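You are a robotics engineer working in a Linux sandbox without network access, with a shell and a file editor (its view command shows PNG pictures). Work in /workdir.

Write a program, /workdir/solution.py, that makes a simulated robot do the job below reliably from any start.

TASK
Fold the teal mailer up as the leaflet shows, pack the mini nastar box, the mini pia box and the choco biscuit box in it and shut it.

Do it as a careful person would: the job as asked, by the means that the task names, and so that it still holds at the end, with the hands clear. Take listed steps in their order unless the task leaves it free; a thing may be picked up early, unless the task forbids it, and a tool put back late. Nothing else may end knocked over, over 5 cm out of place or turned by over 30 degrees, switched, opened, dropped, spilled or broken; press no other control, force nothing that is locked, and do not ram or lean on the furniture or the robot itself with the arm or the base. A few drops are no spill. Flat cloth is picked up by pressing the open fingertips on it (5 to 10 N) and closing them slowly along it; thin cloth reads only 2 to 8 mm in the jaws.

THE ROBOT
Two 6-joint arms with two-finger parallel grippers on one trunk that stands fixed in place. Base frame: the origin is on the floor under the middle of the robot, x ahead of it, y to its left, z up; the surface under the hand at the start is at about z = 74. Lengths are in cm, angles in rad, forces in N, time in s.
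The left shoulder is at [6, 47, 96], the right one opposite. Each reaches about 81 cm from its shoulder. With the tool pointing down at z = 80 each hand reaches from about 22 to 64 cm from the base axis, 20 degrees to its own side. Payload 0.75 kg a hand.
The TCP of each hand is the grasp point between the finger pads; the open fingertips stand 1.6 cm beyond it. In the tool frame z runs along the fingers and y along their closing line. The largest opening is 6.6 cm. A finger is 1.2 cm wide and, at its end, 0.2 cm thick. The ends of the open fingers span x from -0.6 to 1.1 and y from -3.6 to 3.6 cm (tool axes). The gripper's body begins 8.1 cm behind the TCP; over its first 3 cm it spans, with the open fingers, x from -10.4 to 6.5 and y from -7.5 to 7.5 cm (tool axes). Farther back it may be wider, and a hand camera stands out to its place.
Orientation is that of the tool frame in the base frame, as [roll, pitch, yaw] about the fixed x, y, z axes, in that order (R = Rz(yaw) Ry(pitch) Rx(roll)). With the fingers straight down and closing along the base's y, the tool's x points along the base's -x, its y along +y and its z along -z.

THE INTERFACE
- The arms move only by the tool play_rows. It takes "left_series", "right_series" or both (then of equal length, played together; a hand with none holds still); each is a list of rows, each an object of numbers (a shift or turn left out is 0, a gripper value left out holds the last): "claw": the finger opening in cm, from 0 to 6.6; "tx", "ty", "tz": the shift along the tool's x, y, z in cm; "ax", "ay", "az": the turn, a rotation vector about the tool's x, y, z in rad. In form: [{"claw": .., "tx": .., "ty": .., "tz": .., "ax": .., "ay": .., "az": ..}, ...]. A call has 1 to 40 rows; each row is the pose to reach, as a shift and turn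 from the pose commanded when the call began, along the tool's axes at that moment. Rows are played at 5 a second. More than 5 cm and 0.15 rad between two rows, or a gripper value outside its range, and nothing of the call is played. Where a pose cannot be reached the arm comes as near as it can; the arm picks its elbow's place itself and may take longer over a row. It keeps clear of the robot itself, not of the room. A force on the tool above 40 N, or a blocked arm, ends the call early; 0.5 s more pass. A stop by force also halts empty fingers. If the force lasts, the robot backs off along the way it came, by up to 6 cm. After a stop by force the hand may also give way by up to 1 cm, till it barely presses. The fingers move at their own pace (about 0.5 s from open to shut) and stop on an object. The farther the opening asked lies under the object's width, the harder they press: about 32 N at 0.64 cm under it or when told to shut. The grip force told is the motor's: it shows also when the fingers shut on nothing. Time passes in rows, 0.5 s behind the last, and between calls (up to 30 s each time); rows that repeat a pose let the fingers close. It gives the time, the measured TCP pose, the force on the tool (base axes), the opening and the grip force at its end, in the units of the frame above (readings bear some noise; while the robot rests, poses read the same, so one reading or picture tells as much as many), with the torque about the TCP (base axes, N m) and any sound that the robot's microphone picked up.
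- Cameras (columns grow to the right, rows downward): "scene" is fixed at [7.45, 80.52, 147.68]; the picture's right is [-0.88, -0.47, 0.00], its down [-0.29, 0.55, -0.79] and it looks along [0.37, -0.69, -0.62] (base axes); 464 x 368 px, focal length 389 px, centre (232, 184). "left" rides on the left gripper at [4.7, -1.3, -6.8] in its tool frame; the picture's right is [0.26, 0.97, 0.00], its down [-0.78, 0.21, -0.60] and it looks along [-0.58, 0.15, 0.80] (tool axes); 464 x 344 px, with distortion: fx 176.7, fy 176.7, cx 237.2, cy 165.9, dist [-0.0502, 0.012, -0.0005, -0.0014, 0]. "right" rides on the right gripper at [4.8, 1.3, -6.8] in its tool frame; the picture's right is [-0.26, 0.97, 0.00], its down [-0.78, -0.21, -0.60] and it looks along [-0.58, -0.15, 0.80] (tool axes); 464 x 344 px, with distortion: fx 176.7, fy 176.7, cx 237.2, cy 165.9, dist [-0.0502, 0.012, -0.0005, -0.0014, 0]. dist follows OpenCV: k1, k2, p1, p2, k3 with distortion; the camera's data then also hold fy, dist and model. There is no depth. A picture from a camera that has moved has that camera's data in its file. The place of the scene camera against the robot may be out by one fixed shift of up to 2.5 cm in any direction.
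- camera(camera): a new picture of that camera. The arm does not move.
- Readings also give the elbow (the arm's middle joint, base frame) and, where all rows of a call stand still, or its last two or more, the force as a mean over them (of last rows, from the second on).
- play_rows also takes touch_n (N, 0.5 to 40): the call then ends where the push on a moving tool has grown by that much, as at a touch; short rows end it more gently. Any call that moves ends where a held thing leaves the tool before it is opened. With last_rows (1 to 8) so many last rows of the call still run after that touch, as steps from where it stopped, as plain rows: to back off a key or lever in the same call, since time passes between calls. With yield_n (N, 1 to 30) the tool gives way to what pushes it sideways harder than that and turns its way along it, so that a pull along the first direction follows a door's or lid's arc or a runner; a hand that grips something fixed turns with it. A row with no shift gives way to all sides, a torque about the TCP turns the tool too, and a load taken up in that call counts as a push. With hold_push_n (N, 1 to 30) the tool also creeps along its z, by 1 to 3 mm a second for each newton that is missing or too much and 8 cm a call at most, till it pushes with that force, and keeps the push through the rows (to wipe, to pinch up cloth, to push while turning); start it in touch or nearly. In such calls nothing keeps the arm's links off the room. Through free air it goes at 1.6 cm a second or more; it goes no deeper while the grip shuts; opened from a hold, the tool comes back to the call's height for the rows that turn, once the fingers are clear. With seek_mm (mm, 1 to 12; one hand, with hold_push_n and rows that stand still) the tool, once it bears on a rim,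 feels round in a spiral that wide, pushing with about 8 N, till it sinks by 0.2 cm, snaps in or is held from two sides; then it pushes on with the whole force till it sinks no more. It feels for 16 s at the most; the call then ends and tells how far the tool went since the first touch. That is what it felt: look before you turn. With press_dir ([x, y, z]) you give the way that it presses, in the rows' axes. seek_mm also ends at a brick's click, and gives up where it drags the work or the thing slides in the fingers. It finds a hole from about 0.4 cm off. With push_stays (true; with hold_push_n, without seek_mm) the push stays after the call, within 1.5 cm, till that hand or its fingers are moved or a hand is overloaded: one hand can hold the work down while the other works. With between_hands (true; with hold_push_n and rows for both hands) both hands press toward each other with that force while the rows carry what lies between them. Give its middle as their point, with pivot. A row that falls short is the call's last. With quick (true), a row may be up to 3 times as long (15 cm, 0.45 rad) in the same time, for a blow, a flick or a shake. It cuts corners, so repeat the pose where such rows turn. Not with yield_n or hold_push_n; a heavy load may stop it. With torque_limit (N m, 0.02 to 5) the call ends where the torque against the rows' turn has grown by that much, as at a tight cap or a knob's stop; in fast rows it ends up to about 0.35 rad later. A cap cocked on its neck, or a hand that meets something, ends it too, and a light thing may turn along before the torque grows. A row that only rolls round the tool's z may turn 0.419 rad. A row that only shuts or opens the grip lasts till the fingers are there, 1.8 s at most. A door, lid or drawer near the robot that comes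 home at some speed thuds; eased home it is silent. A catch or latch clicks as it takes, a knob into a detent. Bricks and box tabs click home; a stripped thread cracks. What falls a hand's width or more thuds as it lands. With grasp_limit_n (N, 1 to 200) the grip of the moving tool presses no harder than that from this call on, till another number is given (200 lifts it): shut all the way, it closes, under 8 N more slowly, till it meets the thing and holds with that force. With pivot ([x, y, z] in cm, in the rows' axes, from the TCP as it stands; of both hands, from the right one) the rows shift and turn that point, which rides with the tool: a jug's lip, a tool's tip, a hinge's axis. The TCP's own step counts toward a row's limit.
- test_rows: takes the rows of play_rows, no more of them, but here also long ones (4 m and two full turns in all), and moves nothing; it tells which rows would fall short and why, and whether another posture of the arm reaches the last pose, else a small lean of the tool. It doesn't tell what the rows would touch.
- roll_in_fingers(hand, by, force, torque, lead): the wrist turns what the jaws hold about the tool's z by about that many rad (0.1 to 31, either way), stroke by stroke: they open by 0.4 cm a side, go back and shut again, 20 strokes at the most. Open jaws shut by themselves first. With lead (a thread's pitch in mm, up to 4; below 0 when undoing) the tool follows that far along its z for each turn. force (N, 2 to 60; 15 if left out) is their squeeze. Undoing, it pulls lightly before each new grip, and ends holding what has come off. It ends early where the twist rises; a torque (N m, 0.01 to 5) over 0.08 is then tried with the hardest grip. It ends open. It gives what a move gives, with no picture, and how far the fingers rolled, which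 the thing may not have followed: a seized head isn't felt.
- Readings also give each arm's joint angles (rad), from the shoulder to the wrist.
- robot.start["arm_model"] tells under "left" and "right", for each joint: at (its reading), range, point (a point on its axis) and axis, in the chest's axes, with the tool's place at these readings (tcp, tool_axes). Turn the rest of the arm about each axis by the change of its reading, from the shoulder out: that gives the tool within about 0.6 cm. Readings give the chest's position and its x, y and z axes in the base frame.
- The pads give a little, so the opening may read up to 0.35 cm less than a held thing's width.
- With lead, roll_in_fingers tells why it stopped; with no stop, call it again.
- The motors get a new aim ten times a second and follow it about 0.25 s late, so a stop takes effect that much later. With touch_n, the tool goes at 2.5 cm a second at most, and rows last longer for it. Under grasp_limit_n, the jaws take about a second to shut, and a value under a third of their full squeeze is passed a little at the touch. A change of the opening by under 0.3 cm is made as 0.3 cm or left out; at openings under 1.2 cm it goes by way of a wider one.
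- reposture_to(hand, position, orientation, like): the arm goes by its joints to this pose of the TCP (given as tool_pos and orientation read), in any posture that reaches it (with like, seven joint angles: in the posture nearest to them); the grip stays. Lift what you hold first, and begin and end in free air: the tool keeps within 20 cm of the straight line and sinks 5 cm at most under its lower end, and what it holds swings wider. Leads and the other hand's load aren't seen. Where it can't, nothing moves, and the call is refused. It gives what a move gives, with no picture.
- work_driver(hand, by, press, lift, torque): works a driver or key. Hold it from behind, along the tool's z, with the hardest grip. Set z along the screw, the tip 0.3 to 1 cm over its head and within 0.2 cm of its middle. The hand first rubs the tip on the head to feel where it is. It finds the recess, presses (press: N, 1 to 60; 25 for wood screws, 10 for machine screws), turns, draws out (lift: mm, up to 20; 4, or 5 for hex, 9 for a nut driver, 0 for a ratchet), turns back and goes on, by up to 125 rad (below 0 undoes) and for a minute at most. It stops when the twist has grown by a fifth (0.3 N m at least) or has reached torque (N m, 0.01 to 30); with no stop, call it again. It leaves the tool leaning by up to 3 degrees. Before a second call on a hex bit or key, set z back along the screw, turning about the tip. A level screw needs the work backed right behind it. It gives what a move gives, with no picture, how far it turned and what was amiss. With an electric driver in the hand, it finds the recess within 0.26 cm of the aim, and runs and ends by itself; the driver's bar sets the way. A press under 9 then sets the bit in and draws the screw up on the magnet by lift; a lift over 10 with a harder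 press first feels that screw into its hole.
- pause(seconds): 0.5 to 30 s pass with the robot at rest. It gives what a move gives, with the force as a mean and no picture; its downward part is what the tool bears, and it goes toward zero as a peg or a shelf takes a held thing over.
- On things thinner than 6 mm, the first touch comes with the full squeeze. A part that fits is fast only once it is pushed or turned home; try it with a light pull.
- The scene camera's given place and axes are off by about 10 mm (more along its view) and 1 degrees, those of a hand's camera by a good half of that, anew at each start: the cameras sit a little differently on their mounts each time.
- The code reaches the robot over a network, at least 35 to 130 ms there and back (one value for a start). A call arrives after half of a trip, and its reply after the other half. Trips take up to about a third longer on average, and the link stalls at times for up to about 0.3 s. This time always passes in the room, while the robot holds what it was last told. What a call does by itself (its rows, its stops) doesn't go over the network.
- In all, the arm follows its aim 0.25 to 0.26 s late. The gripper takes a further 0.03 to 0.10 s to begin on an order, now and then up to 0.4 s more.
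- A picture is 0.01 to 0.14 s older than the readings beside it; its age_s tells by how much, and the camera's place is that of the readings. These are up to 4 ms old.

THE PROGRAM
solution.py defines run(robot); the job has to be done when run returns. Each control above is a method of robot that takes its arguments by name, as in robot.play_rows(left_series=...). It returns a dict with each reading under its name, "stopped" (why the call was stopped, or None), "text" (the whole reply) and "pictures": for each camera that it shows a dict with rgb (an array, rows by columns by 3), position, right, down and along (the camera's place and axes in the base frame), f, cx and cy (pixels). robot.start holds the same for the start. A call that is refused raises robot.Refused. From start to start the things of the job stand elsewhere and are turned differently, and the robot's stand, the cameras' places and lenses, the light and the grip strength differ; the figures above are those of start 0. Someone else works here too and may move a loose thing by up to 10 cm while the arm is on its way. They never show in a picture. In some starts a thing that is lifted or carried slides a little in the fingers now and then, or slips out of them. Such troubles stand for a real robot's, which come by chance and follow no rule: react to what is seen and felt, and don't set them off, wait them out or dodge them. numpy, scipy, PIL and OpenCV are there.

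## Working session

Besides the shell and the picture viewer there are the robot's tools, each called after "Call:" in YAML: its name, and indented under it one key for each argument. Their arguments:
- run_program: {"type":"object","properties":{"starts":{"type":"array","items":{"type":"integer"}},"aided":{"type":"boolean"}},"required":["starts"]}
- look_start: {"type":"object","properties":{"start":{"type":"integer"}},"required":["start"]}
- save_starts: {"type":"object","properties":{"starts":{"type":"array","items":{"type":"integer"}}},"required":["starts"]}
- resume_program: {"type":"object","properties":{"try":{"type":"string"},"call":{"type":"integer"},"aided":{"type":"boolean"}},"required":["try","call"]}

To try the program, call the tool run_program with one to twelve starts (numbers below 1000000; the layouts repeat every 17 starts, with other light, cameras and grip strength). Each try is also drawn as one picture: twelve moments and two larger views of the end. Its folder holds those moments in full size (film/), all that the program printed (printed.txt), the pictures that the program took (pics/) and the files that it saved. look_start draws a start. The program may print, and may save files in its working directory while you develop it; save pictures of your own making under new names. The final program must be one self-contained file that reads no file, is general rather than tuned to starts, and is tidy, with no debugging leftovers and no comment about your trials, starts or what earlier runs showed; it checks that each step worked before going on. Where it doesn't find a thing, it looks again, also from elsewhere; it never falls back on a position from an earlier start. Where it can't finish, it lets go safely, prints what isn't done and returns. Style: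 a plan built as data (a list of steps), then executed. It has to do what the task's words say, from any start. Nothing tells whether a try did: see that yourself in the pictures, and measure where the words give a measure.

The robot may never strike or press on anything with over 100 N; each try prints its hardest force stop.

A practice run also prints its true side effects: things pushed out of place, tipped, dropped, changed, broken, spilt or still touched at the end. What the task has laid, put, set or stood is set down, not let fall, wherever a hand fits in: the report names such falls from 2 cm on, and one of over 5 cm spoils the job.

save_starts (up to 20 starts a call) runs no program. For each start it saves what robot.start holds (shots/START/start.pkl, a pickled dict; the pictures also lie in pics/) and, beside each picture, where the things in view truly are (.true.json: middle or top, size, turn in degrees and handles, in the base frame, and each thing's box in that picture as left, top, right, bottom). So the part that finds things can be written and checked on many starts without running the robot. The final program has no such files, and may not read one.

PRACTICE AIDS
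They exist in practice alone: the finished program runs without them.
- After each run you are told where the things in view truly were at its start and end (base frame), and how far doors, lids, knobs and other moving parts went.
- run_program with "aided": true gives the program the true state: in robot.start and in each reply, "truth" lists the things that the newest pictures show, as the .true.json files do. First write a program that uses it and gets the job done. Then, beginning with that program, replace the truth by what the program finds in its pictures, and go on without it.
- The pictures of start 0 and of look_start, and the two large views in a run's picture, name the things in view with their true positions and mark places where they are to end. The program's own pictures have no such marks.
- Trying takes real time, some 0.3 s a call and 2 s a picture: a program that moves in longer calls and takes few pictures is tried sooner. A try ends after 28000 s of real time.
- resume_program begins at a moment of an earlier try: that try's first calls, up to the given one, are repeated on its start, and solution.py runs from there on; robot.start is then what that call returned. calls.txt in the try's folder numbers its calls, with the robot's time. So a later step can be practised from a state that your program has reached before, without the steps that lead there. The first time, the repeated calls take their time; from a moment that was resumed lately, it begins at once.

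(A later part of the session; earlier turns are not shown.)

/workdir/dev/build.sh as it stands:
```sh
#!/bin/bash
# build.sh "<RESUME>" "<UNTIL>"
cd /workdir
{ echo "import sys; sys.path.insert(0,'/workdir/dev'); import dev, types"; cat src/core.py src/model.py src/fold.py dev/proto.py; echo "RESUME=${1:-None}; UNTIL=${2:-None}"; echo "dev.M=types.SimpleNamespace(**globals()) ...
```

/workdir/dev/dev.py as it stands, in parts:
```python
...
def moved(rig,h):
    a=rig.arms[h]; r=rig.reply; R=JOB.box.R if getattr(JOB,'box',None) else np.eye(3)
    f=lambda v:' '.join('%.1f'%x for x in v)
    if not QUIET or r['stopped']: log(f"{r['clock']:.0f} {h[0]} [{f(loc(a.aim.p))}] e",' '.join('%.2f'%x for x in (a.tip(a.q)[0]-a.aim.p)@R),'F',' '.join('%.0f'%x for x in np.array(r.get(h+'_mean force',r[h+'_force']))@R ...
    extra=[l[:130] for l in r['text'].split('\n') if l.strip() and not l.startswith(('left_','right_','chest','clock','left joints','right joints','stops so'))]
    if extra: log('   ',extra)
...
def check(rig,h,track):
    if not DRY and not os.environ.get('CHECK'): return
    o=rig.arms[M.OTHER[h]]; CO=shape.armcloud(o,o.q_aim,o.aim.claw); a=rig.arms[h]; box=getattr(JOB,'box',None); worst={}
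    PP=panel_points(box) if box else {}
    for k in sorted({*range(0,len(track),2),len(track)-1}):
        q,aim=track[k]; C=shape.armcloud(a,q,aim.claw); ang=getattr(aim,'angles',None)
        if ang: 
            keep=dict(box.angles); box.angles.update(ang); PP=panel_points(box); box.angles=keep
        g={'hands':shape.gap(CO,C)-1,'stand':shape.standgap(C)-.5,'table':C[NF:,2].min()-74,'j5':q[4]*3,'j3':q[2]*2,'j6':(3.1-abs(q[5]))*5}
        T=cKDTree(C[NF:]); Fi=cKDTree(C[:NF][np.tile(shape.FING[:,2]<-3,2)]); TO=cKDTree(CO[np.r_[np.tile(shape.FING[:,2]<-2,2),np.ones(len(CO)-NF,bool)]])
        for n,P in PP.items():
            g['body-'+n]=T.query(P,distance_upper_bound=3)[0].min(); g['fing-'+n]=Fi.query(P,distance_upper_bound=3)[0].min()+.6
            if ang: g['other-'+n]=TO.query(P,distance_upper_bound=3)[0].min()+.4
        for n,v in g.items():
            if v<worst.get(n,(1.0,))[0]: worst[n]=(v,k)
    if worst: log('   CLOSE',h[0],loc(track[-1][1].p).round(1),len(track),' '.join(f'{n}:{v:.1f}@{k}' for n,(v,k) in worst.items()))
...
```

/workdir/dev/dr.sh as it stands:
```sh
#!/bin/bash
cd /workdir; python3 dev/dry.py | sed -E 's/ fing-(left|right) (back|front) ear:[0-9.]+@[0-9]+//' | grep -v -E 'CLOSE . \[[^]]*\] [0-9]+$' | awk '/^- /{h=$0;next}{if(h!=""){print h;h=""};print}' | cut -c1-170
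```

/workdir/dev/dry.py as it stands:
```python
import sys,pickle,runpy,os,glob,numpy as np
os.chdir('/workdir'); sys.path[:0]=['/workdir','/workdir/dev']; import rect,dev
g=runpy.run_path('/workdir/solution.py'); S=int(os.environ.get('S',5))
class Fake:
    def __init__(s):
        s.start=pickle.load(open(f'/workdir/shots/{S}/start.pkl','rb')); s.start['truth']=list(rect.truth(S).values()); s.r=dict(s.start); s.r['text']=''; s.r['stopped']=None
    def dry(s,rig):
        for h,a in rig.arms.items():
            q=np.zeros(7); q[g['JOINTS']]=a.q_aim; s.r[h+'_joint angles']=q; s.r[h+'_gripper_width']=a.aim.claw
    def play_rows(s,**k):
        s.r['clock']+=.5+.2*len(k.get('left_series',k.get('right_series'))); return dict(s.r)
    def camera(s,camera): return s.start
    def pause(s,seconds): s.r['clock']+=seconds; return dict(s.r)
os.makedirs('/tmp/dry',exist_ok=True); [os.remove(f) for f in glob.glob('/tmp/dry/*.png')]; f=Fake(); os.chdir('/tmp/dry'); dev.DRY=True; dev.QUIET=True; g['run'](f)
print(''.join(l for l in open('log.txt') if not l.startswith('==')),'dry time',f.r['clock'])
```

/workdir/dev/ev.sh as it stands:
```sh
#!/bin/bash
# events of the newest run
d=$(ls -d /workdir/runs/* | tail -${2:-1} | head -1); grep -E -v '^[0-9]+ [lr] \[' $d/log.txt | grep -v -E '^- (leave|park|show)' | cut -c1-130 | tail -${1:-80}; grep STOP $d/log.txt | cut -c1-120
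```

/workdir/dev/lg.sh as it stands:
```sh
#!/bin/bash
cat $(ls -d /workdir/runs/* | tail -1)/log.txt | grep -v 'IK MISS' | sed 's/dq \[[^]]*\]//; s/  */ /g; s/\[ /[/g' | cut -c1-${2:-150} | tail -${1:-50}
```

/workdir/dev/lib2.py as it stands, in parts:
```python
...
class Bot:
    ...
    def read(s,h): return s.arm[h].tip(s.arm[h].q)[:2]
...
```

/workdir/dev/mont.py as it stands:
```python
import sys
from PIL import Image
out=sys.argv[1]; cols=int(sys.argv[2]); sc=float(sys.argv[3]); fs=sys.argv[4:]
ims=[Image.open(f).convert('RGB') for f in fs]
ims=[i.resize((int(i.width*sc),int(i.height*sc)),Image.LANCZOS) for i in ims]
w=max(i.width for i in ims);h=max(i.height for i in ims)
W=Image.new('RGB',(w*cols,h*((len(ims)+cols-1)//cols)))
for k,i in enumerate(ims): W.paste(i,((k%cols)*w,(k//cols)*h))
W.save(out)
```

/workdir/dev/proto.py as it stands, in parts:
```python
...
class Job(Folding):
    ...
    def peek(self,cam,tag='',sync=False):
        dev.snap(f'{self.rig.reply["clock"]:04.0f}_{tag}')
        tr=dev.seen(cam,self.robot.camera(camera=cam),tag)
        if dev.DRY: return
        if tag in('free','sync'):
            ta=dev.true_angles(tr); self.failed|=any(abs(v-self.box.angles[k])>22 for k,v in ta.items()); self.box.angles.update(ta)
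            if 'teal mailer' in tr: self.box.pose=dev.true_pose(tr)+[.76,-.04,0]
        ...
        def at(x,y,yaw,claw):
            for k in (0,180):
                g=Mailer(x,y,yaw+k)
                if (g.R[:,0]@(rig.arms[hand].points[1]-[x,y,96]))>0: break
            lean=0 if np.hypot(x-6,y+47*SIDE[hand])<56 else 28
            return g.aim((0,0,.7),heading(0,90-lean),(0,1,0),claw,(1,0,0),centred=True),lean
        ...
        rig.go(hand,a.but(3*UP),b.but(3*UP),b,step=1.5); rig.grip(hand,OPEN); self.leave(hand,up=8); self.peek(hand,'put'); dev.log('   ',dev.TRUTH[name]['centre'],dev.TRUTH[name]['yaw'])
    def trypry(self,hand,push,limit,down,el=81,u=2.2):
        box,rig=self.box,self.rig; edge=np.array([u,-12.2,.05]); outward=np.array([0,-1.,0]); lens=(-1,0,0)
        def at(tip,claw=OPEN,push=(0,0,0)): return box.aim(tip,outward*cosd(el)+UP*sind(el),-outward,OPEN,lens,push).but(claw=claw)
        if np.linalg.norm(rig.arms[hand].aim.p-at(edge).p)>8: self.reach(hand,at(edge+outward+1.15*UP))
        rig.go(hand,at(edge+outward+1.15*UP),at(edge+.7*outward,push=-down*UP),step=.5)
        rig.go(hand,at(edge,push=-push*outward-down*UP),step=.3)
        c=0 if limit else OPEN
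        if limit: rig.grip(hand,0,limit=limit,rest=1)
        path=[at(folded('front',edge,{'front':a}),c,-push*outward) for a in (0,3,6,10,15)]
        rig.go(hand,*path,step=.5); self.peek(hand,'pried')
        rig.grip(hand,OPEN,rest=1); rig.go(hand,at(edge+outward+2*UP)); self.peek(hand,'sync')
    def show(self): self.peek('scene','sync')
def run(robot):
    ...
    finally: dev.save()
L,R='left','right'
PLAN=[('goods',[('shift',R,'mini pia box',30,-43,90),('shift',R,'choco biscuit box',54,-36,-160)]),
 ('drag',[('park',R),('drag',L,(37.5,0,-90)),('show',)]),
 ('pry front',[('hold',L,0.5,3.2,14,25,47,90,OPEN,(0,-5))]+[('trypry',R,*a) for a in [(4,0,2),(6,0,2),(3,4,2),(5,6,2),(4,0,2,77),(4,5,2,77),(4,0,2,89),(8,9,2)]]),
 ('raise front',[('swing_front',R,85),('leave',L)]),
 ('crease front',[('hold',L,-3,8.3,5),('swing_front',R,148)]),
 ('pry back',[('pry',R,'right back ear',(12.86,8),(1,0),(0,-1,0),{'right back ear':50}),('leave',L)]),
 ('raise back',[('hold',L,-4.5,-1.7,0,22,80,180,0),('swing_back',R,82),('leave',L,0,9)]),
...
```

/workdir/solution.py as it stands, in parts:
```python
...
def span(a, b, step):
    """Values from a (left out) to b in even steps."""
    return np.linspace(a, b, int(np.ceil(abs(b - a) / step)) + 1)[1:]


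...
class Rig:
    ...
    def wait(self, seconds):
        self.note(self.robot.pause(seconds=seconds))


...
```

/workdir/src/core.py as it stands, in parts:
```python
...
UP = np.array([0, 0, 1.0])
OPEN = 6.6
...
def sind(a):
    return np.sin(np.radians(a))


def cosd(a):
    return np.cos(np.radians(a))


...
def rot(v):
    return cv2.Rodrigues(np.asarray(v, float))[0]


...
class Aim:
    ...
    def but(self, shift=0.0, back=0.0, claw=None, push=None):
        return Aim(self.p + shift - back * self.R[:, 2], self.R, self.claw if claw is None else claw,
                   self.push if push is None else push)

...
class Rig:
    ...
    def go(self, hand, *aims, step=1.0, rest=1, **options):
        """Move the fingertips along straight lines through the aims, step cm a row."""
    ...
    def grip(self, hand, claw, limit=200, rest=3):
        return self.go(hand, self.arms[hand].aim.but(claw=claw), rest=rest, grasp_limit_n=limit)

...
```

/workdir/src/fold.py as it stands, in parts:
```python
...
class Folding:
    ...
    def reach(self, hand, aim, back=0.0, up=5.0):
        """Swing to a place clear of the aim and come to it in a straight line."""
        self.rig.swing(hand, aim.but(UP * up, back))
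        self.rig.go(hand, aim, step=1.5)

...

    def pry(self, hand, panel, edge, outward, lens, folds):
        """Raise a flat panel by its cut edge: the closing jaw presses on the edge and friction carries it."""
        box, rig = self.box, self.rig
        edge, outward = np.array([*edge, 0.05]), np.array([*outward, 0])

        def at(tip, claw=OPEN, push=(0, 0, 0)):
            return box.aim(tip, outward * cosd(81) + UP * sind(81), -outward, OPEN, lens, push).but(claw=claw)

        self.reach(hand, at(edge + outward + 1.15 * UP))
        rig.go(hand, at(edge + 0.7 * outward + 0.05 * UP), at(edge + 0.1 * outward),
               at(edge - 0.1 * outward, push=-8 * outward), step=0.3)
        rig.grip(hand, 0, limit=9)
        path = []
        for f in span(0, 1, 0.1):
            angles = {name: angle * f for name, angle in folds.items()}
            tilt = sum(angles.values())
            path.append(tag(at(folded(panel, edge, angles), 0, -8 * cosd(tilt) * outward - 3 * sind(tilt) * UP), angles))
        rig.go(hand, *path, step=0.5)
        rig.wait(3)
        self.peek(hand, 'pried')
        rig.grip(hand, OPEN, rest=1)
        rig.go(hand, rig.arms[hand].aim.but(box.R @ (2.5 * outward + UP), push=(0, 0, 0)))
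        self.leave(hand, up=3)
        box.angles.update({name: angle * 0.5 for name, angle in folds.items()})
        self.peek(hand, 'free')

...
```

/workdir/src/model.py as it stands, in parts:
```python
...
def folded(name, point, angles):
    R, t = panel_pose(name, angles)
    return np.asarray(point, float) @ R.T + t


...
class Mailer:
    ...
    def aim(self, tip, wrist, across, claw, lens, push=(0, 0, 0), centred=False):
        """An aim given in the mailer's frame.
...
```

```bash
cd /workdir && python3 - <<'E'
s=open('src/fold.py').read()
s=s.replace("def pry(self, hand, panel, edge, outward, lens, folds):","def pry(self, hand, panel, edge, outward, lens, folds, twist=0):")
s=s.replace("return box.aim(tip, outward * cosd(81) + UP * sind(81), -outward, OPEN, lens, push).but(claw=claw)",
"across = -rot(UP * np.radians(twist)) @ outward\n            return box.aim(tip, outward * cosd(82) + UP * sind(82), across, OPEN, lens, push).but(claw=claw)")
s=s.replace('''        rig.go(hand, at(edge + 0.7 * outward + 0.05 * UP), at(edge + 0.1 * outward),
               at(edge - 0.1 * outward, push=-8 * outward), step=0.3)
        rig.grip(hand, 0, limit=9)''','''        rig.go(hand, at(edge + 0.7 * outward, push=-2 * UP), at(edge, push=-5 * outward - 2 * UP), step=0.3)
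        rig.grip(hand, 0, limit=6, rest=1)''')
s=s.replace("-8 * cosd(tilt) * outward - 3 * sind(tilt) * UP","-5 * cosd(tilt) * outward - 2 * sind(tilt) * UP")
open('src/fold.py','w').write(s)
s=open('dev/proto.py').read()
i=s.index("    def trypry"); j=s.index("    def show(self)"); s=s[:i]+s[j:]
i=s.index(" ('pry front'"); j=s.index(" ('raise front'")
s=s[:i]+" ('pry front',[('hold',L,0.5,3.2,14,25,47,90,OPEN,(0,-4)),('pry',R,'front',(2.4,-12.2),(0,-1),(-1,0,0),{'front':50},TW)]),\n"+s[j:]
s=s.replace("L,R='left','right'","L,R='left','right'; TW=-12")
s=s.replace("('raise front',[('swing_front',R,85),('leave',L)]),","('raise front',[('leave',L),('hold',L,-3,1.3,14,22,50),('swing_front',R,85),('leave',L)]),")
s=s.replace("('crease front',[('hold',L,-3,8.3,5)","('crease front',[('hold',L,-3,8.3,5,25,50)")
s=s.replace("('pry back',[('pry'","('pry back',[('leave',L),('hold',L,-3,8.3,5,25,57,90,OPEN,(4,0)),('pry'")
open('dev/proto.py','w').write(s)
E
for t in 12 -12; do sed -i "s/TW=-\?12/TW=$t/" dev/proto.py; dev/build.sh "('021_start5','pry front')" "'crease back'" && dev/dr.sh; done; sed -i "s/'j6':(3.1-abs(q\[5\]))\*5/'j6':(3.05-abs(q[5]))*4/" dev/dev.py
```

```text
- hold left 0.5 3.2 14 25 47 90 6.6 (0, -4)
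   CLOSE l [0.5 3.2 0.6] 16 body-left outer:1.0@2
- leave left
   CLOSE l [0.5 3.2 5.6] 12 body-left outer:1.0@0
- swing_back right 148
   CLOSE r [ 8.3 -0.5  2.4] 9 other-left wing:0.6@2
   CLOSE r [7.6 4.9 6.1] 15 other-left wing:0.6@4
- show
 dry time 193.80000000000004
- hold left 0.5 3.2 14 25 47 90 6.6 (0, -4)
   CLOSE l [0.5 3.2 0.6] 16 body-left outer:1.0@2
- pry right front (2.4, -12.2) (0, -1) (-1, 0, 0) {'front': 50} -12
   CLOSE r [  3.1 -10.    1.6] 5 j6:0.9@4
   CLOSE r [ 3.1 -9.   0.5] 8 j6:0.9@0
   CLOSE r [ 3.1 -9.   0.5] 2 j6:1.0@0
   CLOSE r [ 3.1 -6.5  6.1] 21 j6:1.0@0
- leave left
   CLOSE l [0.5 3.2 5.6] 12 body-left outer:1.0@0
- swing_back right 148
   CLOSE r [ 8.3 -0.5  2.4] 9 other-left wing:0.6@2
   CLOSE r [7.6 4.9 6.1] 15 other-left wing:0.6@4
- show
 dry time 194.40000000000006
```

```bash
cd /workdir && sed -i "s/TW=-\?12/TW=12/" dev/proto.py; dev/build.sh "('021_start5','pry front')" "'left ears'" && echo ok
```

```text
ok
```

Call:
resume_program:
  try: "021_start5"
  call: 32
  aided: true

```text
start 5: the program ran to its end; ended at 100 s after 14 calls; force stops 0; side effects: post box is still touched; post box back is still touched; picture: runs/024_start5/film.png
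truly, at the start (base frame, cm): teal mailer middle [34.9, 5.8, 74.1], turned -82.0 degrees; mini nastar box middle [22.4, 25.3, 74.8], turned 104.0 degrees; teal mailer inside top [35.2, 5.9, 74.3], turned -82.0 degrees; mini pia box middle [34.4, -26.7, 74.8], turned 109.0 degrees; choco biscuit box middle [61.8, -10.9, 74.8], turned -160.0 degrees; teal mailer left back ear middle [41.6, 17.5, 74.1], turned to 0.0 degrees (shut 90.0, open 0.0); teal mailer left outer wall middle [33.1, 18.2, 74.1], turned to -0.0 degrees (shut 90.0, open 0.0); teal mailer left wall top middle [32.5, 22.1, 74.1], turned to 0.0 degrees (shut 90.0, open 0.0); teal mailer back wall middle [43.3, 7.0, 74.1], turned to -0.0 degrees (shut 90.0, open 0.0); teal mailer left inner wall middle [32.0, 26.0, 74.1], turned to 0.0 degrees (shut 90.0, open 0.0); teal mailer left lid wing middle [50.0, 18.4, 74.1], turned to 0.0 degrees (shut 90.0, open 0.0); teal mailer left front ear middle [25.0, 15.1, 74.1], turned to -0.0 degrees (shut 90.0, open 0.0); teal mailer right wall top middle [37.2, -10.5, 74.1], turned to 0.0 degrees (shut 90.0, open 0.0); teal mailer right inner wall middle [37.8, -14.4, 74.1], turned to 0.0 degrees (shut 90.0, open 0.0); teal mailer right outer wall middle [36.6, -6.6, 74.1], turned to -0.0 degrees (shut 90.0, open 0.0); teal mailer right front ear middle [28.1, -5.9, 74.1], turned to -0.0 degrees (shut 90.0, open 0.0)
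truly, at the end (base frame, cm): teal mailer middle [37.1, 0.0, 74.1], turned -88.0 degrees; mini nastar box middle [22.4, 25.3, 74.8], turned 104.0 degrees; teal mailer inside top [37.5, 0.0, 74.3], turned -88.0 degrees; mini pia box middle [28.9, -42.5, 74.8], turned 90.0 degrees; choco biscuit box middle [53.1, -35.9, 74.8], turned -160.0 degrees; teal mailer back wall middle [45.6, 0.3, 74.1], turned to -0.0 degrees (shut 90.0, open 0.0); teal mailer left back ear middle [45.1, 11.0, 74.2], turned to 0.0 degrees (shut 90.0, open 0.0); teal mailer front wall middle [28.5, -0.3, 74.2], turned to 0.0 degrees (shut 90.0, open 0.0); teal mailer left outer wall middle [36.6, 12.5, 74.1], turned to 0.0 degrees (shut 90.0, open 0.0); teal mailer right back ear middle [45.8, -10.3, 74.2], turned to 0.1 degrees (shut 90.0, open 0.0); teal mailer lid middle [54.0, 0.6, 74.1], turned to 0.0 degrees (shut 90.0, open 0.0); teal mailer right front ear middle [29.1, -10.9, 74.2], turned to 0.0 degrees (shut 90.0, open 0.0); teal mailer right outer wall middle [37.5, -12.5, 74.1], turned to 0.0 degrees (shut 90.0, open 0.0); teal mailer left front ear middle [28.3, 10.4, 74.2], turned to 0.0 degrees (shut 90.0, open 0.0); teal mailer left wall top middle [36.5, 16.5, 74.2], turned to -0.0 degrees (shut 90.0, open 0.0); teal mailer left lid wing middle [53.5, 11.0, 74.2], turned to 0.0 degrees (shut 90.0, open 0.0)
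truly, parts that move: teal mailer left back ear turns from 90 (shut) to 0 (open) degrees: 0 at the start, 0 to 0 on the way, 0 at the end; teal mailer left outer wall turns from 90 (shut) to 0 (open) degrees: -0 at the start, -0 to -0 on the way, 0 at the end; teal mailer left wall top turns from 90 (shut) to 0 (open) degrees: 0 at the start, 0 to 0 on the way, -0 at the end; teal mailer back wall turns from 90 (shut) to 0 (open) degrees: -0 at the start, -0 to -0 on the way, -0 at the end; teal mailer left inner wall turns from 90 (shut) to 0 (open) degrees: 0 at the start, 0 to 0 on the way, 0 at the end; teal mailer left lid wing turns from 90 (shut) to 0 (open) degrees: 0 at the start, 0 to 0 on the way, 0 at the end; teal mailer left front ear turns from 90 (shut) to 0 (open) degrees: -0 at the start, -0 to -0 on the way, 0 at the end; teal mailer right wall top turns from 90 (shut) to 0 (open) degrees: 0 at the start, 0 to 0 on the way, 0 at the end
```

```bash
cd /workdir && dev/ev.sh
```

```text
== pry front at 61.1
- hold left 0.5 3.2 14 25 47 90 6.6 (0, -4)
- pry right front (2.4, -12.2) (0, -1) (-1, 0, 0) {'front': 50} 12
  see r pried  [ 37.1  -0.  -87.9] 
  see r free  [ 37.1  -0.  -87.9] 
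== end at 99.5
```

```bash
cd /workdir; dev/lg.sh 20; python3 dev/mont.py m.png 2 1.1 $(ls runs/024_start5/pics/*right.png)
```

```text
== pry front at 61.1
- hold left 0.5 3.2 14 25 47 90 6.6 (0, -4)
63 l [0.5 3.2 9.6] e -0.17 0.14 -0.66 F 8 9 -3 w 6.61 
65 l [0.5 3.2 1.6] e -0.15 0.08 -0.22 F -6 -6 4 w 6.61 
69 l [0.5 3.2 0.6] e 0.01 0.31 0.27 F -7 -2 31 w 6.61 
- pry right front (2.4, -12.2) (0, -1) (-1, 0, 0) {'front': 50} 12
77 r [1.7 -10.0 6.6] e 0.18 0.05 -0.21 F 9 -5 1 w 6.57 
79 r [1.7 -10.0 1.6] e -0.01 0.10 -0.15 F -1 0 2 w 6.57 
81 r [1.7 -9.0 0.5] e 0.16 0.27 -0.10 F 9 -10 6 w 6.61 
87 r [1.7 -9.0 0.5] e 0.22 -0.15 -0.15 F 9 -12 6 w 5.83 
92 r [1.7 -6.5 6.1] e 0.79 1.11 -0.54 F 2 -1 -5 w 0.52 
 see r pried [37.1 -0. -87.9] 
97 r [1.7 -6.5 6.1] e 0.69 1.19 -0.43 F -0 0 -4 w 6.61 
98 r [1.7 -9.0 7.1] e 0.17 0.07 -0.44 F -4 2 -3 w 6.61 
100 r [1.7 -9.0 10.1] e 0.14 0.05 -0.54 F 1 -0 -4 w 6.61 
 see r free [37.1 -0. -87.9] 
== end at 99.5
```

View /workdir/m.png

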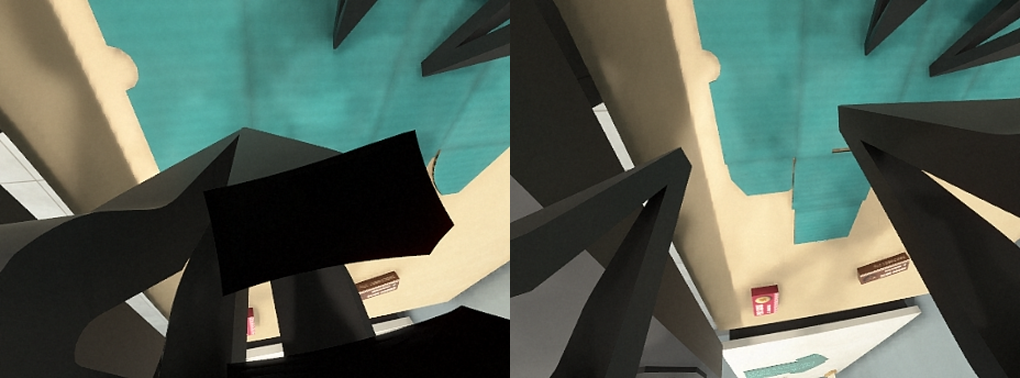

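```bash
cd /workdir && python3 - <<'E'
s=open('dev/proto.py').read()
s=s.replace("    def show(self)",'''    def trypry(self,hand,push,limit,angs,twist=12,el=82,u=2.4,down=2):
        box,rig=self.box,self.rig; edge=np.array([u,-12.2,.05]); outward=np.array([0,-1.,0]); lens=(-1,0,0); dev.QUIET=True
        def at(tip,claw=OPEN,push=(0,0,0)): return box.aim(tip,outward*cosd(el)+UP*sind(el),-rot(UP*np.radians(twist))@outward,OPEN,lens,push).but(claw=claw)
        if np.linalg.norm(rig.arms[hand].aim.p-at(edge).p)>8: self.reach(hand,at(edge+outward+1.15*UP))
        rig.go(hand,at(edge+outward+1.15*UP),at(edge+.7*outward,push=-down*UP),step=.5)
        rig.go(hand,at(edge,push=-push*outward-down*UP),step=.3)
        rig.grip(hand,0,limit=limit,rest=1); dev.QUIET=False
        path=[at(folded('front',edge,{'front':a}),0,-push*outward) for a in angs]
        rig.go(hand,*path,step=.5); self.peek(hand,'sync'); dev.QUIET=True
        rig.grip(hand,OPEN,rest=1); rig.go(hand,at(edge+outward+3*UP))
    def show(self)''')
s=s.replace("PLAN=[('goods'","FA=(5,10,15,20); SL=(0,1,2,3,5,7,10,13,16,20)\nPLAN=[('goods'")
s=s.replace("('pry',R,'front',(2.4,-12.2),(0,-1),(-1,0,0),{'front':50},TW)]),","]+[('trypry',R,*a) for a in [(5,6,FA),(5,6,SL),(8,9,FA),(8,9,SL),(5,6,FA,3),(5,6,SL,3),(5,9,FA),(5,9,SL),(10,12,FA),(5,6,SL,12,88),(8,9,SL,12,88),(5,6,FA),(8,9,FA),(5,6,SL),(8,9,SL)]]),")
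open('dev/proto.py','w').write(s)
E
dev/build.sh "('021_start5','pry front')" "'pry front'" && dev/dr.sh | tail -5
```

```text
- trypry right 5 6 (0, 1, 2, 3, 5, 7, 10, 13, 16, 20)
141 r [1.7 -8.6 3.0] e 0.00 -0.00 0.00 F -0 -1 -1 w 0.0 
- trypry right 8 9 (0, 1, 2, 3, 5, 7, 10, 13, 16, 20)
150 r [1.7 -8.6 3.0] e 0.00 -0.00 0.00 F -0 -1 -1 w 0.0 
 dry time 152.10000000000008
```

Call:
resume_program:
  try: "021_start5"
  call: 32
  aided: true

```text
start 5: the program ran to its end; ended at 304 s after 110 calls; force stops 0; side effects: post box is still touched; post box back is still touched; picture: runs/025_start5/film.png
truly, at the start (base frame, cm): teal mailer middle [34.9, 5.8, 74.1], turned -82.0 degrees; mini nastar box middle [22.4, 25.3, 74.8], turned 104.0 degrees; teal mailer inside top [35.2, 5.9, 74.3], turned -82.0 degrees; mini pia box middle [34.4, -26.7, 74.8], turned 109.0 degrees; choco biscuit box middle [61.8, -10.9, 74.8], turned -160.0 degrees; teal mailer left back ear middle [41.6, 17.5, 74.1], turned to 0.0 degrees (shut 90.0, open 0.0); teal mailer left outer wall middle [33.1, 18.2, 74.1], turned to -0.0 degrees (shut 90.0, open 0.0); teal mailer left wall top middle [32.5, 22.1, 74.1], turned to 0.0 degrees (shut 90.0, open 0.0); teal mailer back wall middle [43.3, 7.0, 74.1], turned to -0.0 degrees (shut 90.0, open 0.0); teal mailer left inner wall middle [32.0, 26.0, 74.1], turned to 0.0 degrees (shut 90.0, open 0.0); teal mailer left lid wing middle [50.0, 18.4, 74.1], turned to 0.0 degrees (shut 90.0, open 0.0); teal mailer left front ear middle [25.0, 15.1, 74.1], turned to -0.0 degrees (shut 90.0, open 0.0); teal mailer right wall top middle [37.2, -10.5, 74.1], turned to 0.0 degrees (shut 90.0, open 0.0); teal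 mailer right inner wall middle [37.8, -14.4, 74.1], turned to 0.0 degrees (shut 90.0, open 0.0); teal mailer right outer wall middle [36.6, -6.6, 74.1], turned to -0.0 degrees (shut 90.0, open 0.0); teal mailer right front ear middle [28.1, -5.9, 74.1], turned to -0.0 degrees (shut 90.0, open 0.0)
truly, at the end (base frame, cm): teal mailer middle [37.1, 0.0, 74.1], turned -88.0 degrees; mini nastar box middle [22.4, 25.3, 74.8], turned 104.0 degrees; teal mailer inside top [37.5, 0.1, 74.3], turned -88.0 degrees; mini pia box middle [28.9, -42.5, 74.8], turned 90.0 degrees; choco biscuit box middle [53.1, -35.9, 74.8], turned -160.0 degrees; teal mailer back wall middle [45.7, 0.4, 74.1], turned to -0.0 degrees (shut 90.0, open 0.0); teal mailer front wall middle [28.6, -0.3, 74.2], turned to 0.1 degrees (shut 90.0, open 0.0); teal mailer right front ear middle [29.1, -10.9, 74.2], turned to 0.0 degrees (shut 90.0, open 0.0); teal mailer left back ear middle [45.1, 11.0, 74.2], turned to 0.0 degrees (shut 90.0, open 0.0); teal mailer left outer wall middle [36.6, 12.5, 74.2], turned to 0.0 degrees (shut 90.0, open 0.0); teal mailer right back ear middle [45.9, -10.3, 74.2], turned to 0.1 degrees (shut 90.0, open 0.0); teal mailer lid middle [54.0, 0.7, 74.1], turned to 0.0 degrees (shut 90.0, open 0.0); teal mailer left front ear middle [28.3, 10.4, 74.2], turned to -0.0 degrees (shut 90.0, open 0.0); teal mailer right outer wall middle [37.6, -12.5, 74.1], turned to 0.0 degrees (shut 90.0, open 0.0); teal mailer left wall top middle [36.5, 16.5, 74.2], turned to -0.0 degrees (shut 90.0, open 0.0); teal mailer left lid wing middle [53.5, 11.0, 74.2], turned to 0.0 degrees (shut 90.0, open 0.0)
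truly, parts that move: teal mailer left back ear turns from 90 (shut) to 0 (open) degrees: 0 at the start, 0 to 0 on the way, 0 at the end; teal mailer left outer wall turns from 90 (shut) to 0 (open) degrees: -0 at the start, -0 to -0 on the way, 0 at the end; teal mailer left wall top turns from 90 (shut) to 0 (open) degrees: 0 at the start, 0 to 0 on the way, -0 at the end; teal mailer back wall turns from 90 (shut) to 0 (open) degrees: -0 at the start, -0 to -0 on the way, -0 at the end; teal mailer left inner wall turns from 90 (shut) to 0 (open) degrees: 0 at the start, 0 to 0 on the way, 0 at the end; teal mailer left lid wing turns from 90 (shut) to 0 (open) degrees: 0 at the start, 0 to 0 on the way, 0 at the end; teal mailer left front ear turns from 90 (shut) to 0 (open) degrees: -0 at the start, -0 to -0 on the way, -0 at the end; teal mailer right wall top turns from 90 (shut) to 0 (open) degrees: 0 at the start, 0 to 0 on the way, -0 at the end
```

```bash
cd /workdir && dev/lg.sh 70 | sed 's/(0, 1, 2, 3, 5, 7, 10, 13, 16, 20)/SL/; s/(5, 10, 15, 20)/FA/' | tail -n +5 | paste - - - | cut -c1-150
```

```text
69 l [0.5 3.2 0.6] e -0.02 0.30 0.24 F -8 -2 32 w 6.61 	- trypry right 5 6 FA	90 r [1.7 -8.6 3.0] e 0.83 1.81 -0.13 F -1 -1 -4 w 4.28 
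 see r sync [37. 0.1 -88. ] 	- trypry right 5 6 SL	105 r [1.7 -8.6 3.0] e 0.91 1.89 -0.22 F -1 1 -3 w 4.63 
 see r sync [37. 0. -88.] 	- trypry right 8 9 FA	120 r [1.7 -8.6 3.0] e 0.39 -0.65 -0.93 F 2 -12 -6 w 5.35 
 see r sync front=15 [37. 0. -88.] 	 ["right hand out of reach, approached as far as the arm can: row 1 (row 1: the arm can't take that pose from this
136 r [1.7 -8.6 3.0] e 1.25 2.77 0.01 F -5 3 -4 w 4.39 	 see r sync [37.1 0. -87.9] 	- trypry right 5 6 FA 3
151 r [2.2 -8.5 3.0] e 0.84 1.51 -0.03 F 0 0 -3 w 2.3 	 see r sync [37.1 0. -87.9] 	- trypry right 5 6 SL 3
166 r [2.2 -8.5 3.0] e 1.03 1.82 -0.15 F 1 0 -5 w 4.61 	 see r sync [37.1 0. -87.9] 	- trypry right 5 9 FA
181 r [1.7 -8.6 3.0] e 0.91 1.74 -0.11 F 1 -1 -4 w 3.26 	 see r sync [37.1 0. -87.9] 	- trypry right 5 9 SL
196 r [1.7 -8.6 3.0] e 1.03 1.71 -0.32 F -1 0 -4 w 3.73 	 see r sync [37.1 0. -87.9] 	- trypry right 10 12 FA
211 r [1.7 -8.6 3.0] e 1.57 3.32 -0.12 F 1 -1 -4 w 3.94 	 see r sync [37.1 0.1 -87.9] 	- trypry right 5 6 SL 12 88
226 r [1.7 -8.6 2.7] e 0.90 1.52 -0.32 F 0 -1 -5 w 0.0 	 see r sync [37.1 0. -87.9] 	- trypry right 8 9 SL 12 88
241 r [1.7 -8.6 2.7] e 1.14 2.41 -0.32 F 1 -2 -5 w 0.0 	 see r sync [37.1 0. -87.9] 	- trypry right 5 6 FA
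256 r [1.7 -8.6 3.0] e 0.77 1.62 -0.17 F 1 -1 -4 w 3.37 	 see r sync [37.1 0. -87.9] 	- trypry right 8 9 FA
271 r [1.7 -8.6 3.0] e 1.41 2.82 -0.07 F 2 -1 -4 w 4.39 	 see r sync [37.1 0. -87.9] 	- trypry right 5 6 SL
286 r [1.7 -8.6 3.0] e 0.98 1.69 -0.32 F -1 1 -4 w 4.18 	 see r sync [37.1 0. -87.9] 	- trypry right 8 9 SL
302 r [1.7 -8.6 3.0] e 1.35 2.78 -0.13 F 0 -0 -4 w 3.82 	 see r sync [37.1 0. -87.9] 	== end at 304.4
```

```bash
cd /workdir && for i in 3 4 5 6 7; do echo "--- e$i"; cat dev/e$i.py | cut -c1-220; done; for r in 008 009 010 011 012 013; do echo "== $r"; grep -E '^(-|=|try|TRY|  see|see)' runs/${r}_start5/log.txt 2>/dev/null | cut -c1-110 | head -12; done
```

```text
--- e3
def main(b):
    p=b.r.start['pictures']['scene']; C=np.array(p['position']); log(C,p['along'])
    b.go(left=(np.array([35,45,105.]),frame([0,0,-1],[0,1,0]),6.6))
    T=np.array([42,-2,100.]); d=unit(C-(T+[0,-7,0]))
    z=unit(np.array([0,1,0])-d*d[1])
    R1=np.column_stack([-d,np.cross(z,-d),z])
    for w in (6.6,5,0):
        b.go(right=(T,R1,w),hold=4); b.look('scene',('yz',w))
    R2=R1@rot([0,0,np.pi/2])
    b.go(right=(T,R2,0),hold=4); b.look('scene',('xz',0))
    b.go(right=(T,R1@rot([0,0,-np.pi/2]),0),hold=4); b.look('scene',('xz',0))
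--- e4
def lift(b,edge,hinge,v,al,w,f,angs,name):
    P,F=b.P,b.F
    log('====',al,w,f)
    RR=F([-cd(al),0,-sd(al)],[-1,0,0]); o=RR[:,1]*w/2
    b.go(right=[(P(edge+1,v,6)+o,RR,w,(0,0,0)),(P(edge+1,v,1.5)+o,)],speed=2)
    b.go(right=[(P(edge+.9,v,.15)+o,),(P(edge+.1,v,.12)+o,)],speed=.3)
    b.go(right=(P(edge-.1,v,.08)+o,RR,w,(-f,0,0)),speed=.3)
    p0=b.local(b.read('right')[0]-o); L=p0[0]-hinge; log('p0',p0)
    for a in angs:
        b.go(right=[(P(hinge+L*cd(a),p0[1],p0[2]+L*sd(a))+o,RR,w,(-f*cd(a),0,-f*sd(a)))],speed=2,hold=1)
        b.look('right',a)
    b.go(right=[(None,None,None,(0,0,0)),(P(edge+2,v,L*sd(a)+1)+o,)]); b.look('right','free')
def main(b):
    P,F=b.P,b.F
    RL=F([sd(40),0,-cd(40)],[0,1,0])
    b.go(left=(P(-5,-6,10),RL,6.6),right=(P(14,-8,10),F([-cd(80),0,-sd(80)],[-1,0,0]),0))
    b.go(left=(P(-5,-6,2),RL,6.6))
    b.go(left=(P(-5,-6,.6),RL,6.6),speed=.5)
    b.go(left=(P(-5,-6,.6),RL,6.6,(0,0,-20)),hold=2)
    b.look('right'); b.sync()
    lift(b,12.86,8.5,-8,80,6.6,12,[10,20,30,45,60],'rfe')
    RR=F([-cd(50),0,-sd(50)],[-1,0,0]); o=RR[:,1]*3.3; v=-8
    b.go(right=[(P(14,v,3)+o,RR),(P(13.6,v,.5)+o,),(P(12,v,.5)+o,)],speed=1); b.look('right','under')
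    arc=lambda a,r=3.6:(P(8.48+r*cd(a)+.15*sd(a),v,.15+r*sd(a)-.15*cd(a))+o,)
    a0=10
    for top in (60,90,120,150):
        b.go(right=[arc(a) for a in range(a0+10,top+1,10)],hold=1); b.look('right',top)
        a0=max(10,top-60)
        b.go(right=[arc(a) for a in range(top-10,a0-1,-10)],hold=1); b.look('right','free')
    b.r.pause(seconds=20); b.look('right','later')
    b.look('scene')
--- e5
def main(b):
    P,F=b.P,b.F
    RL=F([sd(40),0,-cd(40)],[0,1,0])
    b.go(left=(P(-5,0,10),RL,6.6),right=(P(20,0,10),F([-cd(40),0,-sd(40)],[-1,0,0]),6.6))
    b.go(left=(P(-5,0,2),RL,6.6))
    b.go(left=(P(-5,0,.6),RL,6.6),speed=.5)
    b.go(left=(P(-5,0,.6),RL,6.6,(0,0,-20)),hold=2)
    b.look('right'); b.sync()
    log('A scoop')
    RR=F([-cd(32),0,-sd(32)],[-1,0,0]); o=RR[:,1]*3.3; v=2.6
    b.go(right=[(P(25,v,4)+o,RR,6.6),(P(24.8,v,1)+o,)],speed=2)
    b.go(right=[(P(24.5,v,.2)+o,),(P(24.1,v,.15)+o,RR,6.6,(0,0,-2))],speed=.3); b.look('right')
    b.go(right=[(P(23.9,v,.15)+o,RR,6.6,(-12,0,-2))],speed=.3,hold=1); b.look('right')
    b.go(right=[(P(23.6,v,.15)+o,RR,6.6,(-16,0,0))],speed=.3,hold=1); b.look('right')
    b.go(right=[(P(23.6,v,1.5)+o,RR,6.6,(-12,0,0))],speed=.5,hold=1); b.look('right')
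    b.go(right=[(P(23.4,v,3.5)+o,RR,6.6,(-10,0,0))],speed=.5,hold=1); b.look('right')
    b.go(right=[(None,None,None,(0,0,0)),(P(26,v,8)+o,)]); b.look('right')
    log('B wing')
    ax=np.array([cd(10),sd(10),0]); y=np.array([-sd(10),cd(10),0]); RR=F(-ax*sd(20)+[0,0,-cd(20)],y)
    c=np.array([12.2,17.0,0])
    b.go(right=[(P(*c+[0,0,8]),RR,6.6),(P(*c+[0,0,1.2]),)])
    b.go(right=[(P(*c+[0,0,.2]),RR,6.6,(0,0,-3))],speed=.3,hold=1); b.look('right')
    b.go(right=[(None,None,0)],hold=5,opts=dict(grasp_limit_n=18)); b.look('right')
    for a in (10,20,35,50,70):
        L=12.2-7.68; b.go(right=[(P(7.68+L*cd(a),17,.2+L*sd(a)),RR,0,(0,0,0))],speed=.6,hold=1); b.look('right',a)
    b.go(right=[(None,None,6.6)],hold=3); b.go(right=(P(13,17,10),)); b.look('right')
    b.look('scene')
--- e6
def lift(b,edge,hinge,v,al,f,angs):
    P,F=b.P,b.F; w=6.6
    log('====',al,f)
    RR=F([-cd(al),0,-sd(al)],[-1,0,0]); o=RR[:,1]*w/2
    b.go(right=[(P(edge+1,v,6)+o,RR,w,(0,0,0)),(P(edge+1,v,1.5)+o,)],speed=2)
    b.go(right=[(P(edge+.7,v,.1)+o,),(P(edge+.1,v,.05)+o,)],speed=.3)
    b.go(right=(P(edge-.1,v,.05)+o,RR,w,(-8,0,0)),speed=.3)
    p0=b.local(b.read('right')[0]-o); L=p0[0]-hinge; log('p0',p0)
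    b.go(right=(None,None,0),hold=4,opts=dict(grasp_limit_n=f))
    for a in angs:
        b.go(right=[(P(hinge+L*cd(a),p0[1],p0[2]+L*sd(a))+o,RR,0,(-8*cd(a),0,-8*sd(a)*.5))],speed=2,hold=1)
        b.look('right',a)
    b.go(right=[(None,None,6.6,(0,0,0)),(P(edge+2,v,L*sd(a)+1)+o,)]); b.look('right','free')
def main(b):
    P,F=b.P,b.F
    RL=F([sd(40),0,-cd(40)],[0,1,0])
    b.go(left=(P(-5,-6,10),RL,6.6),right=(P(14,-8,10),F([-cd(80),0,-sd(80)],[-1,0,0]),0))
    b.go(left=(P(-5,-6,2),RL,6.6))
    b.go(left=(P(-5,-6,.6),RL,6.6),speed=.5)
    b.go(left=(P(-5,-6,.6),RL,6.6,(0,0,-20)),hold=2)
    b.look('right'); b.sync()
    lift(b,12.86,8.5,-8,80,8,[10,20,30,40,50])
    RR=F([-cd(50),0,-sd(50)],[-1,0,0]); o=RR[:,1]*3.3; v=-8
    b.go(right=[(P(14,v,3)+o,RR),(P(13.6,v,.5)+o,),(P(12,v,.5)+o,)],speed=1); b.look('right','under')
    arc=lambda a,r=3.6:(P(8.48+r*cd(a)+.15*sd(a),v,.15+r*sd(a)-.15*cd(a))+o,)
    a0=10
    for top in (60,90,120,150):
        b.go(right=[arc(a) for a in range(a0+10,top+1,10)],hold=1); b.look('right',top)
        a0=max(10,top-60)
        b.go(right=[arc(a) for a in range(top-10,a0-1,-10)],hold=1); b.look('right','free')
    b.r.pause(seconds=20); b.look('right','later')
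    b.look('scene')
--- e7
FROM='017_start5'
def main(b):
    P,F=b.P,b.F
    b.look('right'); b.sync()
    RR=F([-cd(50),0,-sd(50)],[-1,0,0]); o=RR[:,1]*3.3; v=-8
    arc=lambda a,r=3.6:(P(8.48+r*cd(a)+.15*sd(a),v,.15+r*sd(a)-.15*cd(a))+o,)
    for top,t in ((90,0),(90,3),(90,30),(140,30)):
        b.go(right=[arc(a) for a in range(10,top+1,10)]+[arc(top)],hold=1,turn=.14)
        if t: b.r.pause(seconds=t)
        b.look('right',(top,t))
        b.go(right=[arc(a) for a in range(top-10,0,-15)]+[(P(12.3,v,.5)+o,)],hold=1); b.look('right','free')
    b.go(right=[(P(14,v,2)+o,),(P(14,v,8)+o,),(P(8,v,8),F([0,0,-1],[-1,0,0]),0),(P(7,v,3),)])
    arc=lambda a,r=3.4:(P(8.48+r*cd(a)-.2*sd(a),v,.15+r*sd(a)+.2*cd(a)),)
    for low in (50,25,0):
        b.go(right=[arc(a) for a in range(100,low-1,-10)]+[arc(low)],hold=8); b.look('right',low)
        b.go(right=[arc(a) for a in range(low,111,15)],hold=1); b.look('right','free')
    b.r.pause(seconds=30); b.look('right','later')
== 008
== 009
===== 65 2.5 6 20
== 010
===== 65 2.5 6 20
===== 50 2.5 6 35
===== 65 2.5 12 50
===== 75 2.5 6 70
== 011
== 012
==== 80 6 12
== 013
==== 80 6 12
```

```bash
cd /workdir && grep -h -o "right hand out of reach.*" runs/025_start5/printed.txt runs/025_start5/log.txt | head -2; sed -i 's/extra=\[l\[:130\]/extra=[l[:260]/' dev/dev.py; python3 - <<'E'
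s=open('dev/proto.py').read()
i=s.index("    def trypry"); j=s.index("    def show(self)")
s=s[:i]+'''    def trypry(self,hand,push,lift,roll,lens=1,twist=10,el=83,u=2.2,top=20):
        box,rig=self.box,self.rig; edge=np.array([u,-12.2,.05]); out=np.array([0,-1.,0]); side=np.array([1.,0,0]); dev.QUIET=True
        def at(corner,roll=0,twist=twist,push=(0,0,0)):
            up=UP*cosd(roll)+side*sind(roll); along=side*cosd(roll)-UP*sind(roll)
            wrist=out*cosd(el)+up*sind(el); inward=up*cosd(el)-out*sind(el)
            return box.aim(corner+.5*(along*cosd(twist)-inward*sind(twist)),wrist,inward*cosd(twist)+along*sind(twist),OPEN,lens*side,push)
        if np.linalg.norm(rig.arms[hand].aim.p-at(edge).p)>9: self.reach(hand,at(edge+out+1.15*UP))
        rig.go(hand,at(edge+.7*out+1.15*UP),at(edge+.6*out,push=-2*UP),step=.5)
        rig.go(hand,at(edge,push=-push*out-2*UP),step=.3)
        dev.QUIET=False
        P=lambda a:folded('front',edge,{'front':a}); F=lambda a:-push*out+UP*min(3,.22*a)*(1-push/16)
        path=[at(P(a),push=F(a)) for a in (lift/2,lift)]
        if roll: path+=[at(P(lift),roll,push=F(lift)),at(P(lift),roll,-twist,F(lift))]
        path+=[at(P(a),roll,-twist if roll else twist,F(a)) for a in span(lift,top,5)]
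        rig.go(hand,*path,step=.5); rig.wait(1); self.peek(hand,'sync'); dev.QUIET=True
        rig.go(hand,at(P(lift),roll,-twist if roll else twist),at(edge+1.5*out+1*UP,roll,-twist if roll else twist),at(edge+1.2*out+3*UP))
'''+s[j:]
i=s.index("[(5,6,FA)"); j=s.index("]]),",i)
s=s[:i]+"[(9,7,30),(9,7,20),(7,6,25),(11,7,25),(9,5,25),(9,9,25),(13,7,0),(13,7,0),(9,7,25),(7,7,25),(9,7,15)"+s[j:]
s=s.replace("(0,-4))","(0,-6))")
open('dev/proto.py','w').write(s)
E
dev/build.sh "('021_start5','pry front')" "'pry front'" && dev/dr.sh | grep -v '^[0-9]' | head -14; sed -i 's/lens=1,twist/lens=-1,twist/' solution.py;  dev/dr.sh | grep -v '^[0-9]' | head -14
```

```text
right hand out of reach, approached as far as the arm can: row 1 (row 1: the arm can't take that pose from this posture; short by "]
- hold left 0.5 3.2 14 25 47 90 6.6 (0, -6)
   CLOSE l [0.5 3.2 0.6] 16 body-left outer:1.0@2
- trypry right 9 7 30
   CLOSE r [ 2.3 -8.5  2.9] 18 j5:0.8@6
   CLOSE r [  3.3 -10.3   3.4] 13 j5:0.8@4
- trypry right 9 7 20
- trypry right 7 6 25
   CLOSE r [ 2.3 -8.5  3. ] 17 j5:1.0@6
   CLOSE r [  3.3 -10.3   3.4] 11 j5:1.0@4
- trypry right 11 7 25
   CLOSE r [ 2.3 -8.5  3. ] 17 j5:1.0@6
- trypry right 9 5 25
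   CLOSE r [ 2.3 -8.5  3. ] 17 j5:1.0@6
- trypry right 9 9 25
- hold left 0.5 3.2 14 25 47 90 6.6 (0, -6)
   CLOSE l [0.5 3.2 0.6] 16 body-left outer:1.0@2
- trypry right 9 7 30
   CLOSE r [  3.3 -10.1   6.6] 40 j6:0.8@39
   CLOSE r [  3.3 -10.1   1.6] 5 j6:0.8@4
   CLOSE r [ 3.3 -9.7  0.4] 5 j6:0.8@4
   CLOSE r [ 3.3 -9.1  0.4] 4 j6:0.8@0
   CLOSE r [ 2.3 -8.5  2.9] 18 j6:0.8@0 j5:0.8@6
   CLOSE r [  3.3 -10.3   3.4] 13 j5:0.8@4 j6:0.8@12
- trypry right 9 7 20
   CLOSE r [ 3.3 -9.7  0.4] 8 j6:0.8@6
   CLOSE r [ 3.3 -9.1  0.4] 4 j6:0.8@0
   CLOSE r [ 2.3 -8.5  3. ] 17 j6:0.8@0
   CLOSE r [  3.3 -10.3   3.4] 12 j6:0.8@10
```

```bash
cd /workdir && dev/build.sh "('021_start5','pry front')" "'pry front'" && echo ok
```

```text
ok
```

Call:
resume_program:
  try: "021_start5"
  call: 32
  aided: true

```text
start 5: the program ran to its end; ended at 207 s after 71 calls; force stops 0; side effects: post box is still touched; post box back is still touched; picture: runs/026_start5/film.png
truly, at the start (base frame, cm): teal mailer middle [34.9, 5.8, 74.1], turned -82.0 degrees; mini nastar box middle [22.4, 25.3, 74.8], turned 104.0 degrees; teal mailer inside top [35.2, 5.9, 74.3], turned -82.0 degrees; mini pia box middle [34.4, -26.7, 74.8], turned 109.0 degrees; choco biscuit box middle [61.8, -10.9, 74.8], turned -160.0 degrees; teal mailer left back ear middle [41.6, 17.5, 74.1], turned to 0.0 degrees (shut 90.0, open 0.0); teal mailer left outer wall middle [33.1, 18.2, 74.1], turned to -0.0 degrees (shut 90.0, open 0.0); teal mailer left wall top middle [32.5, 22.1, 74.1], turned to 0.0 degrees (shut 90.0, open 0.0); teal mailer back wall middle [43.3, 7.0, 74.1], turned to -0.0 degrees (shut 90.0, open 0.0); teal mailer left inner wall middle [32.0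, 26.0, 74.1], turned to 0.0 degrees (shut 90.0, open 0.0); teal mailer left lid wing middle [50.0, 18.4, 74.1], turned to 0.0 degrees (shut 90.0, open 0.0); teal mailer left front ear middle [25.0, 15.1, 74.1], turned to -0.0 degrees (shut 90.0, open 0.0); teal mailer right wall top middle [37.2, -10.5, 74.1], turned to 0.0 degrees (shut 90.0, open 0.0); teal mailer right inner wall middle [37.8, -14.4, 74.1], turned to 0.0 degrees (shut 90.0, open 0.0); teal mailer right outer wall middle [36.6, -6.6, 74.1], turned to -0.0 degrees (shut 90.0, open 0.0); teal mailer right front ear middle [28.1, -5.9, 74.1], turned to -0.0 degrees (shut 90.0, open 0.0)
truly, at the end (base frame, cm): teal mailer middle [37.1, -0.1, 74.1], turned -87.0 degrees; mini nastar box middle [22.4, 25.3, 74.8], turned 104.0 degrees; teal mailer inside top [37.5, 0.0, 74.3], turned -87.0 degrees; mini pia box middle [28.9, -42.5, 74.8], turned 90.0 degrees; choco biscuit box middle [53.1, -35.9, 74.8], turned -160.0 degrees; teal mailer front wall middle [28.9, -0.4, 75.7], turned to 25.3 degrees (shut 90.0, open 0.0); teal mailer back wall middle [45.6, 0.3, 74.1], turned to -0.0 degrees (shut 90.0, open 0.0); teal mailer right front ear middle [29.5, -11.1, 75.6], turned to 0.0 degrees (shut 90.0, open 0.0); teal mailer left back ear middle [45.0, 11.0, 74.2], turned to 0.1 degrees (shut 90.0, open 0.0); teal mailer left outer wall middle [36.5, 12.4, 74.2], turned to 0.1 degrees (shut 90.0, open 0.0); teal mailer right back ear middle [46.0, -10.3, 74.2], turned to 0.1 degrees (shut 90.0, open 0.0); teal mailer lid middle [54.0, 0.7, 74.1], turned to 0.0 degrees (shut 90.0, open 0.0); teal mailer right outer wall middle [37.6, -12.5, 74.2], turned to 0.1 degrees (shut 90.0, open 0.0); teal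 mailer left front ear middle [28.6, 10.2, 75.6], turned to 0.0 degrees (shut 90.0, open 0.0); teal mailer left wall top middle [36.4, 16.4, 74.2], turned to -0.0 degrees (shut 90.0, open 0.0); teal mailer left lid wing middle [53.4, 11.0, 74.2], turned to 0.0 degrees (shut 90.0, open 0.0)
truly, parts that move: teal mailer left back ear turns from 90 (shut) to 0 (open) degrees: 0 at the start, 0 to 0.1 on the way, 0.1 at the end; teal mailer left outer wall turns from 90 (shut) to 0 (open) degrees: -0 at the start, -0 to 0.1 on the way, 0.1 at the end; teal mailer left wall top turns from 90 (shut) to 0 (open) degrees: 0 at the start, 0 to 0 on the way, -0 at the end; teal mailer back wall turns from 90 (shut) to 0 (open) degrees: -0 at the start, -0 to -0 on the way, -0 at the end; teal mailer left inner wall turns from 90 (shut) to 0 (open) degrees: 0 at the start, 0 to 0 on the way, 0 at the end; teal mailer left lid wing turns from 90 (shut) to 0 (open) degrees: 0 at the start, 0 to 0 on the way, 0 at the end; teal mailer left front ear turns from 90 (shut) to 0 (open) degrees: -0 at the start, -0 to -0 on the way, 0 at the end; teal mailer right wall top turns from 90 (shut) to 0 (open) degrees: 0 at the start, 0 to 0 on the way, -0 at the end
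```

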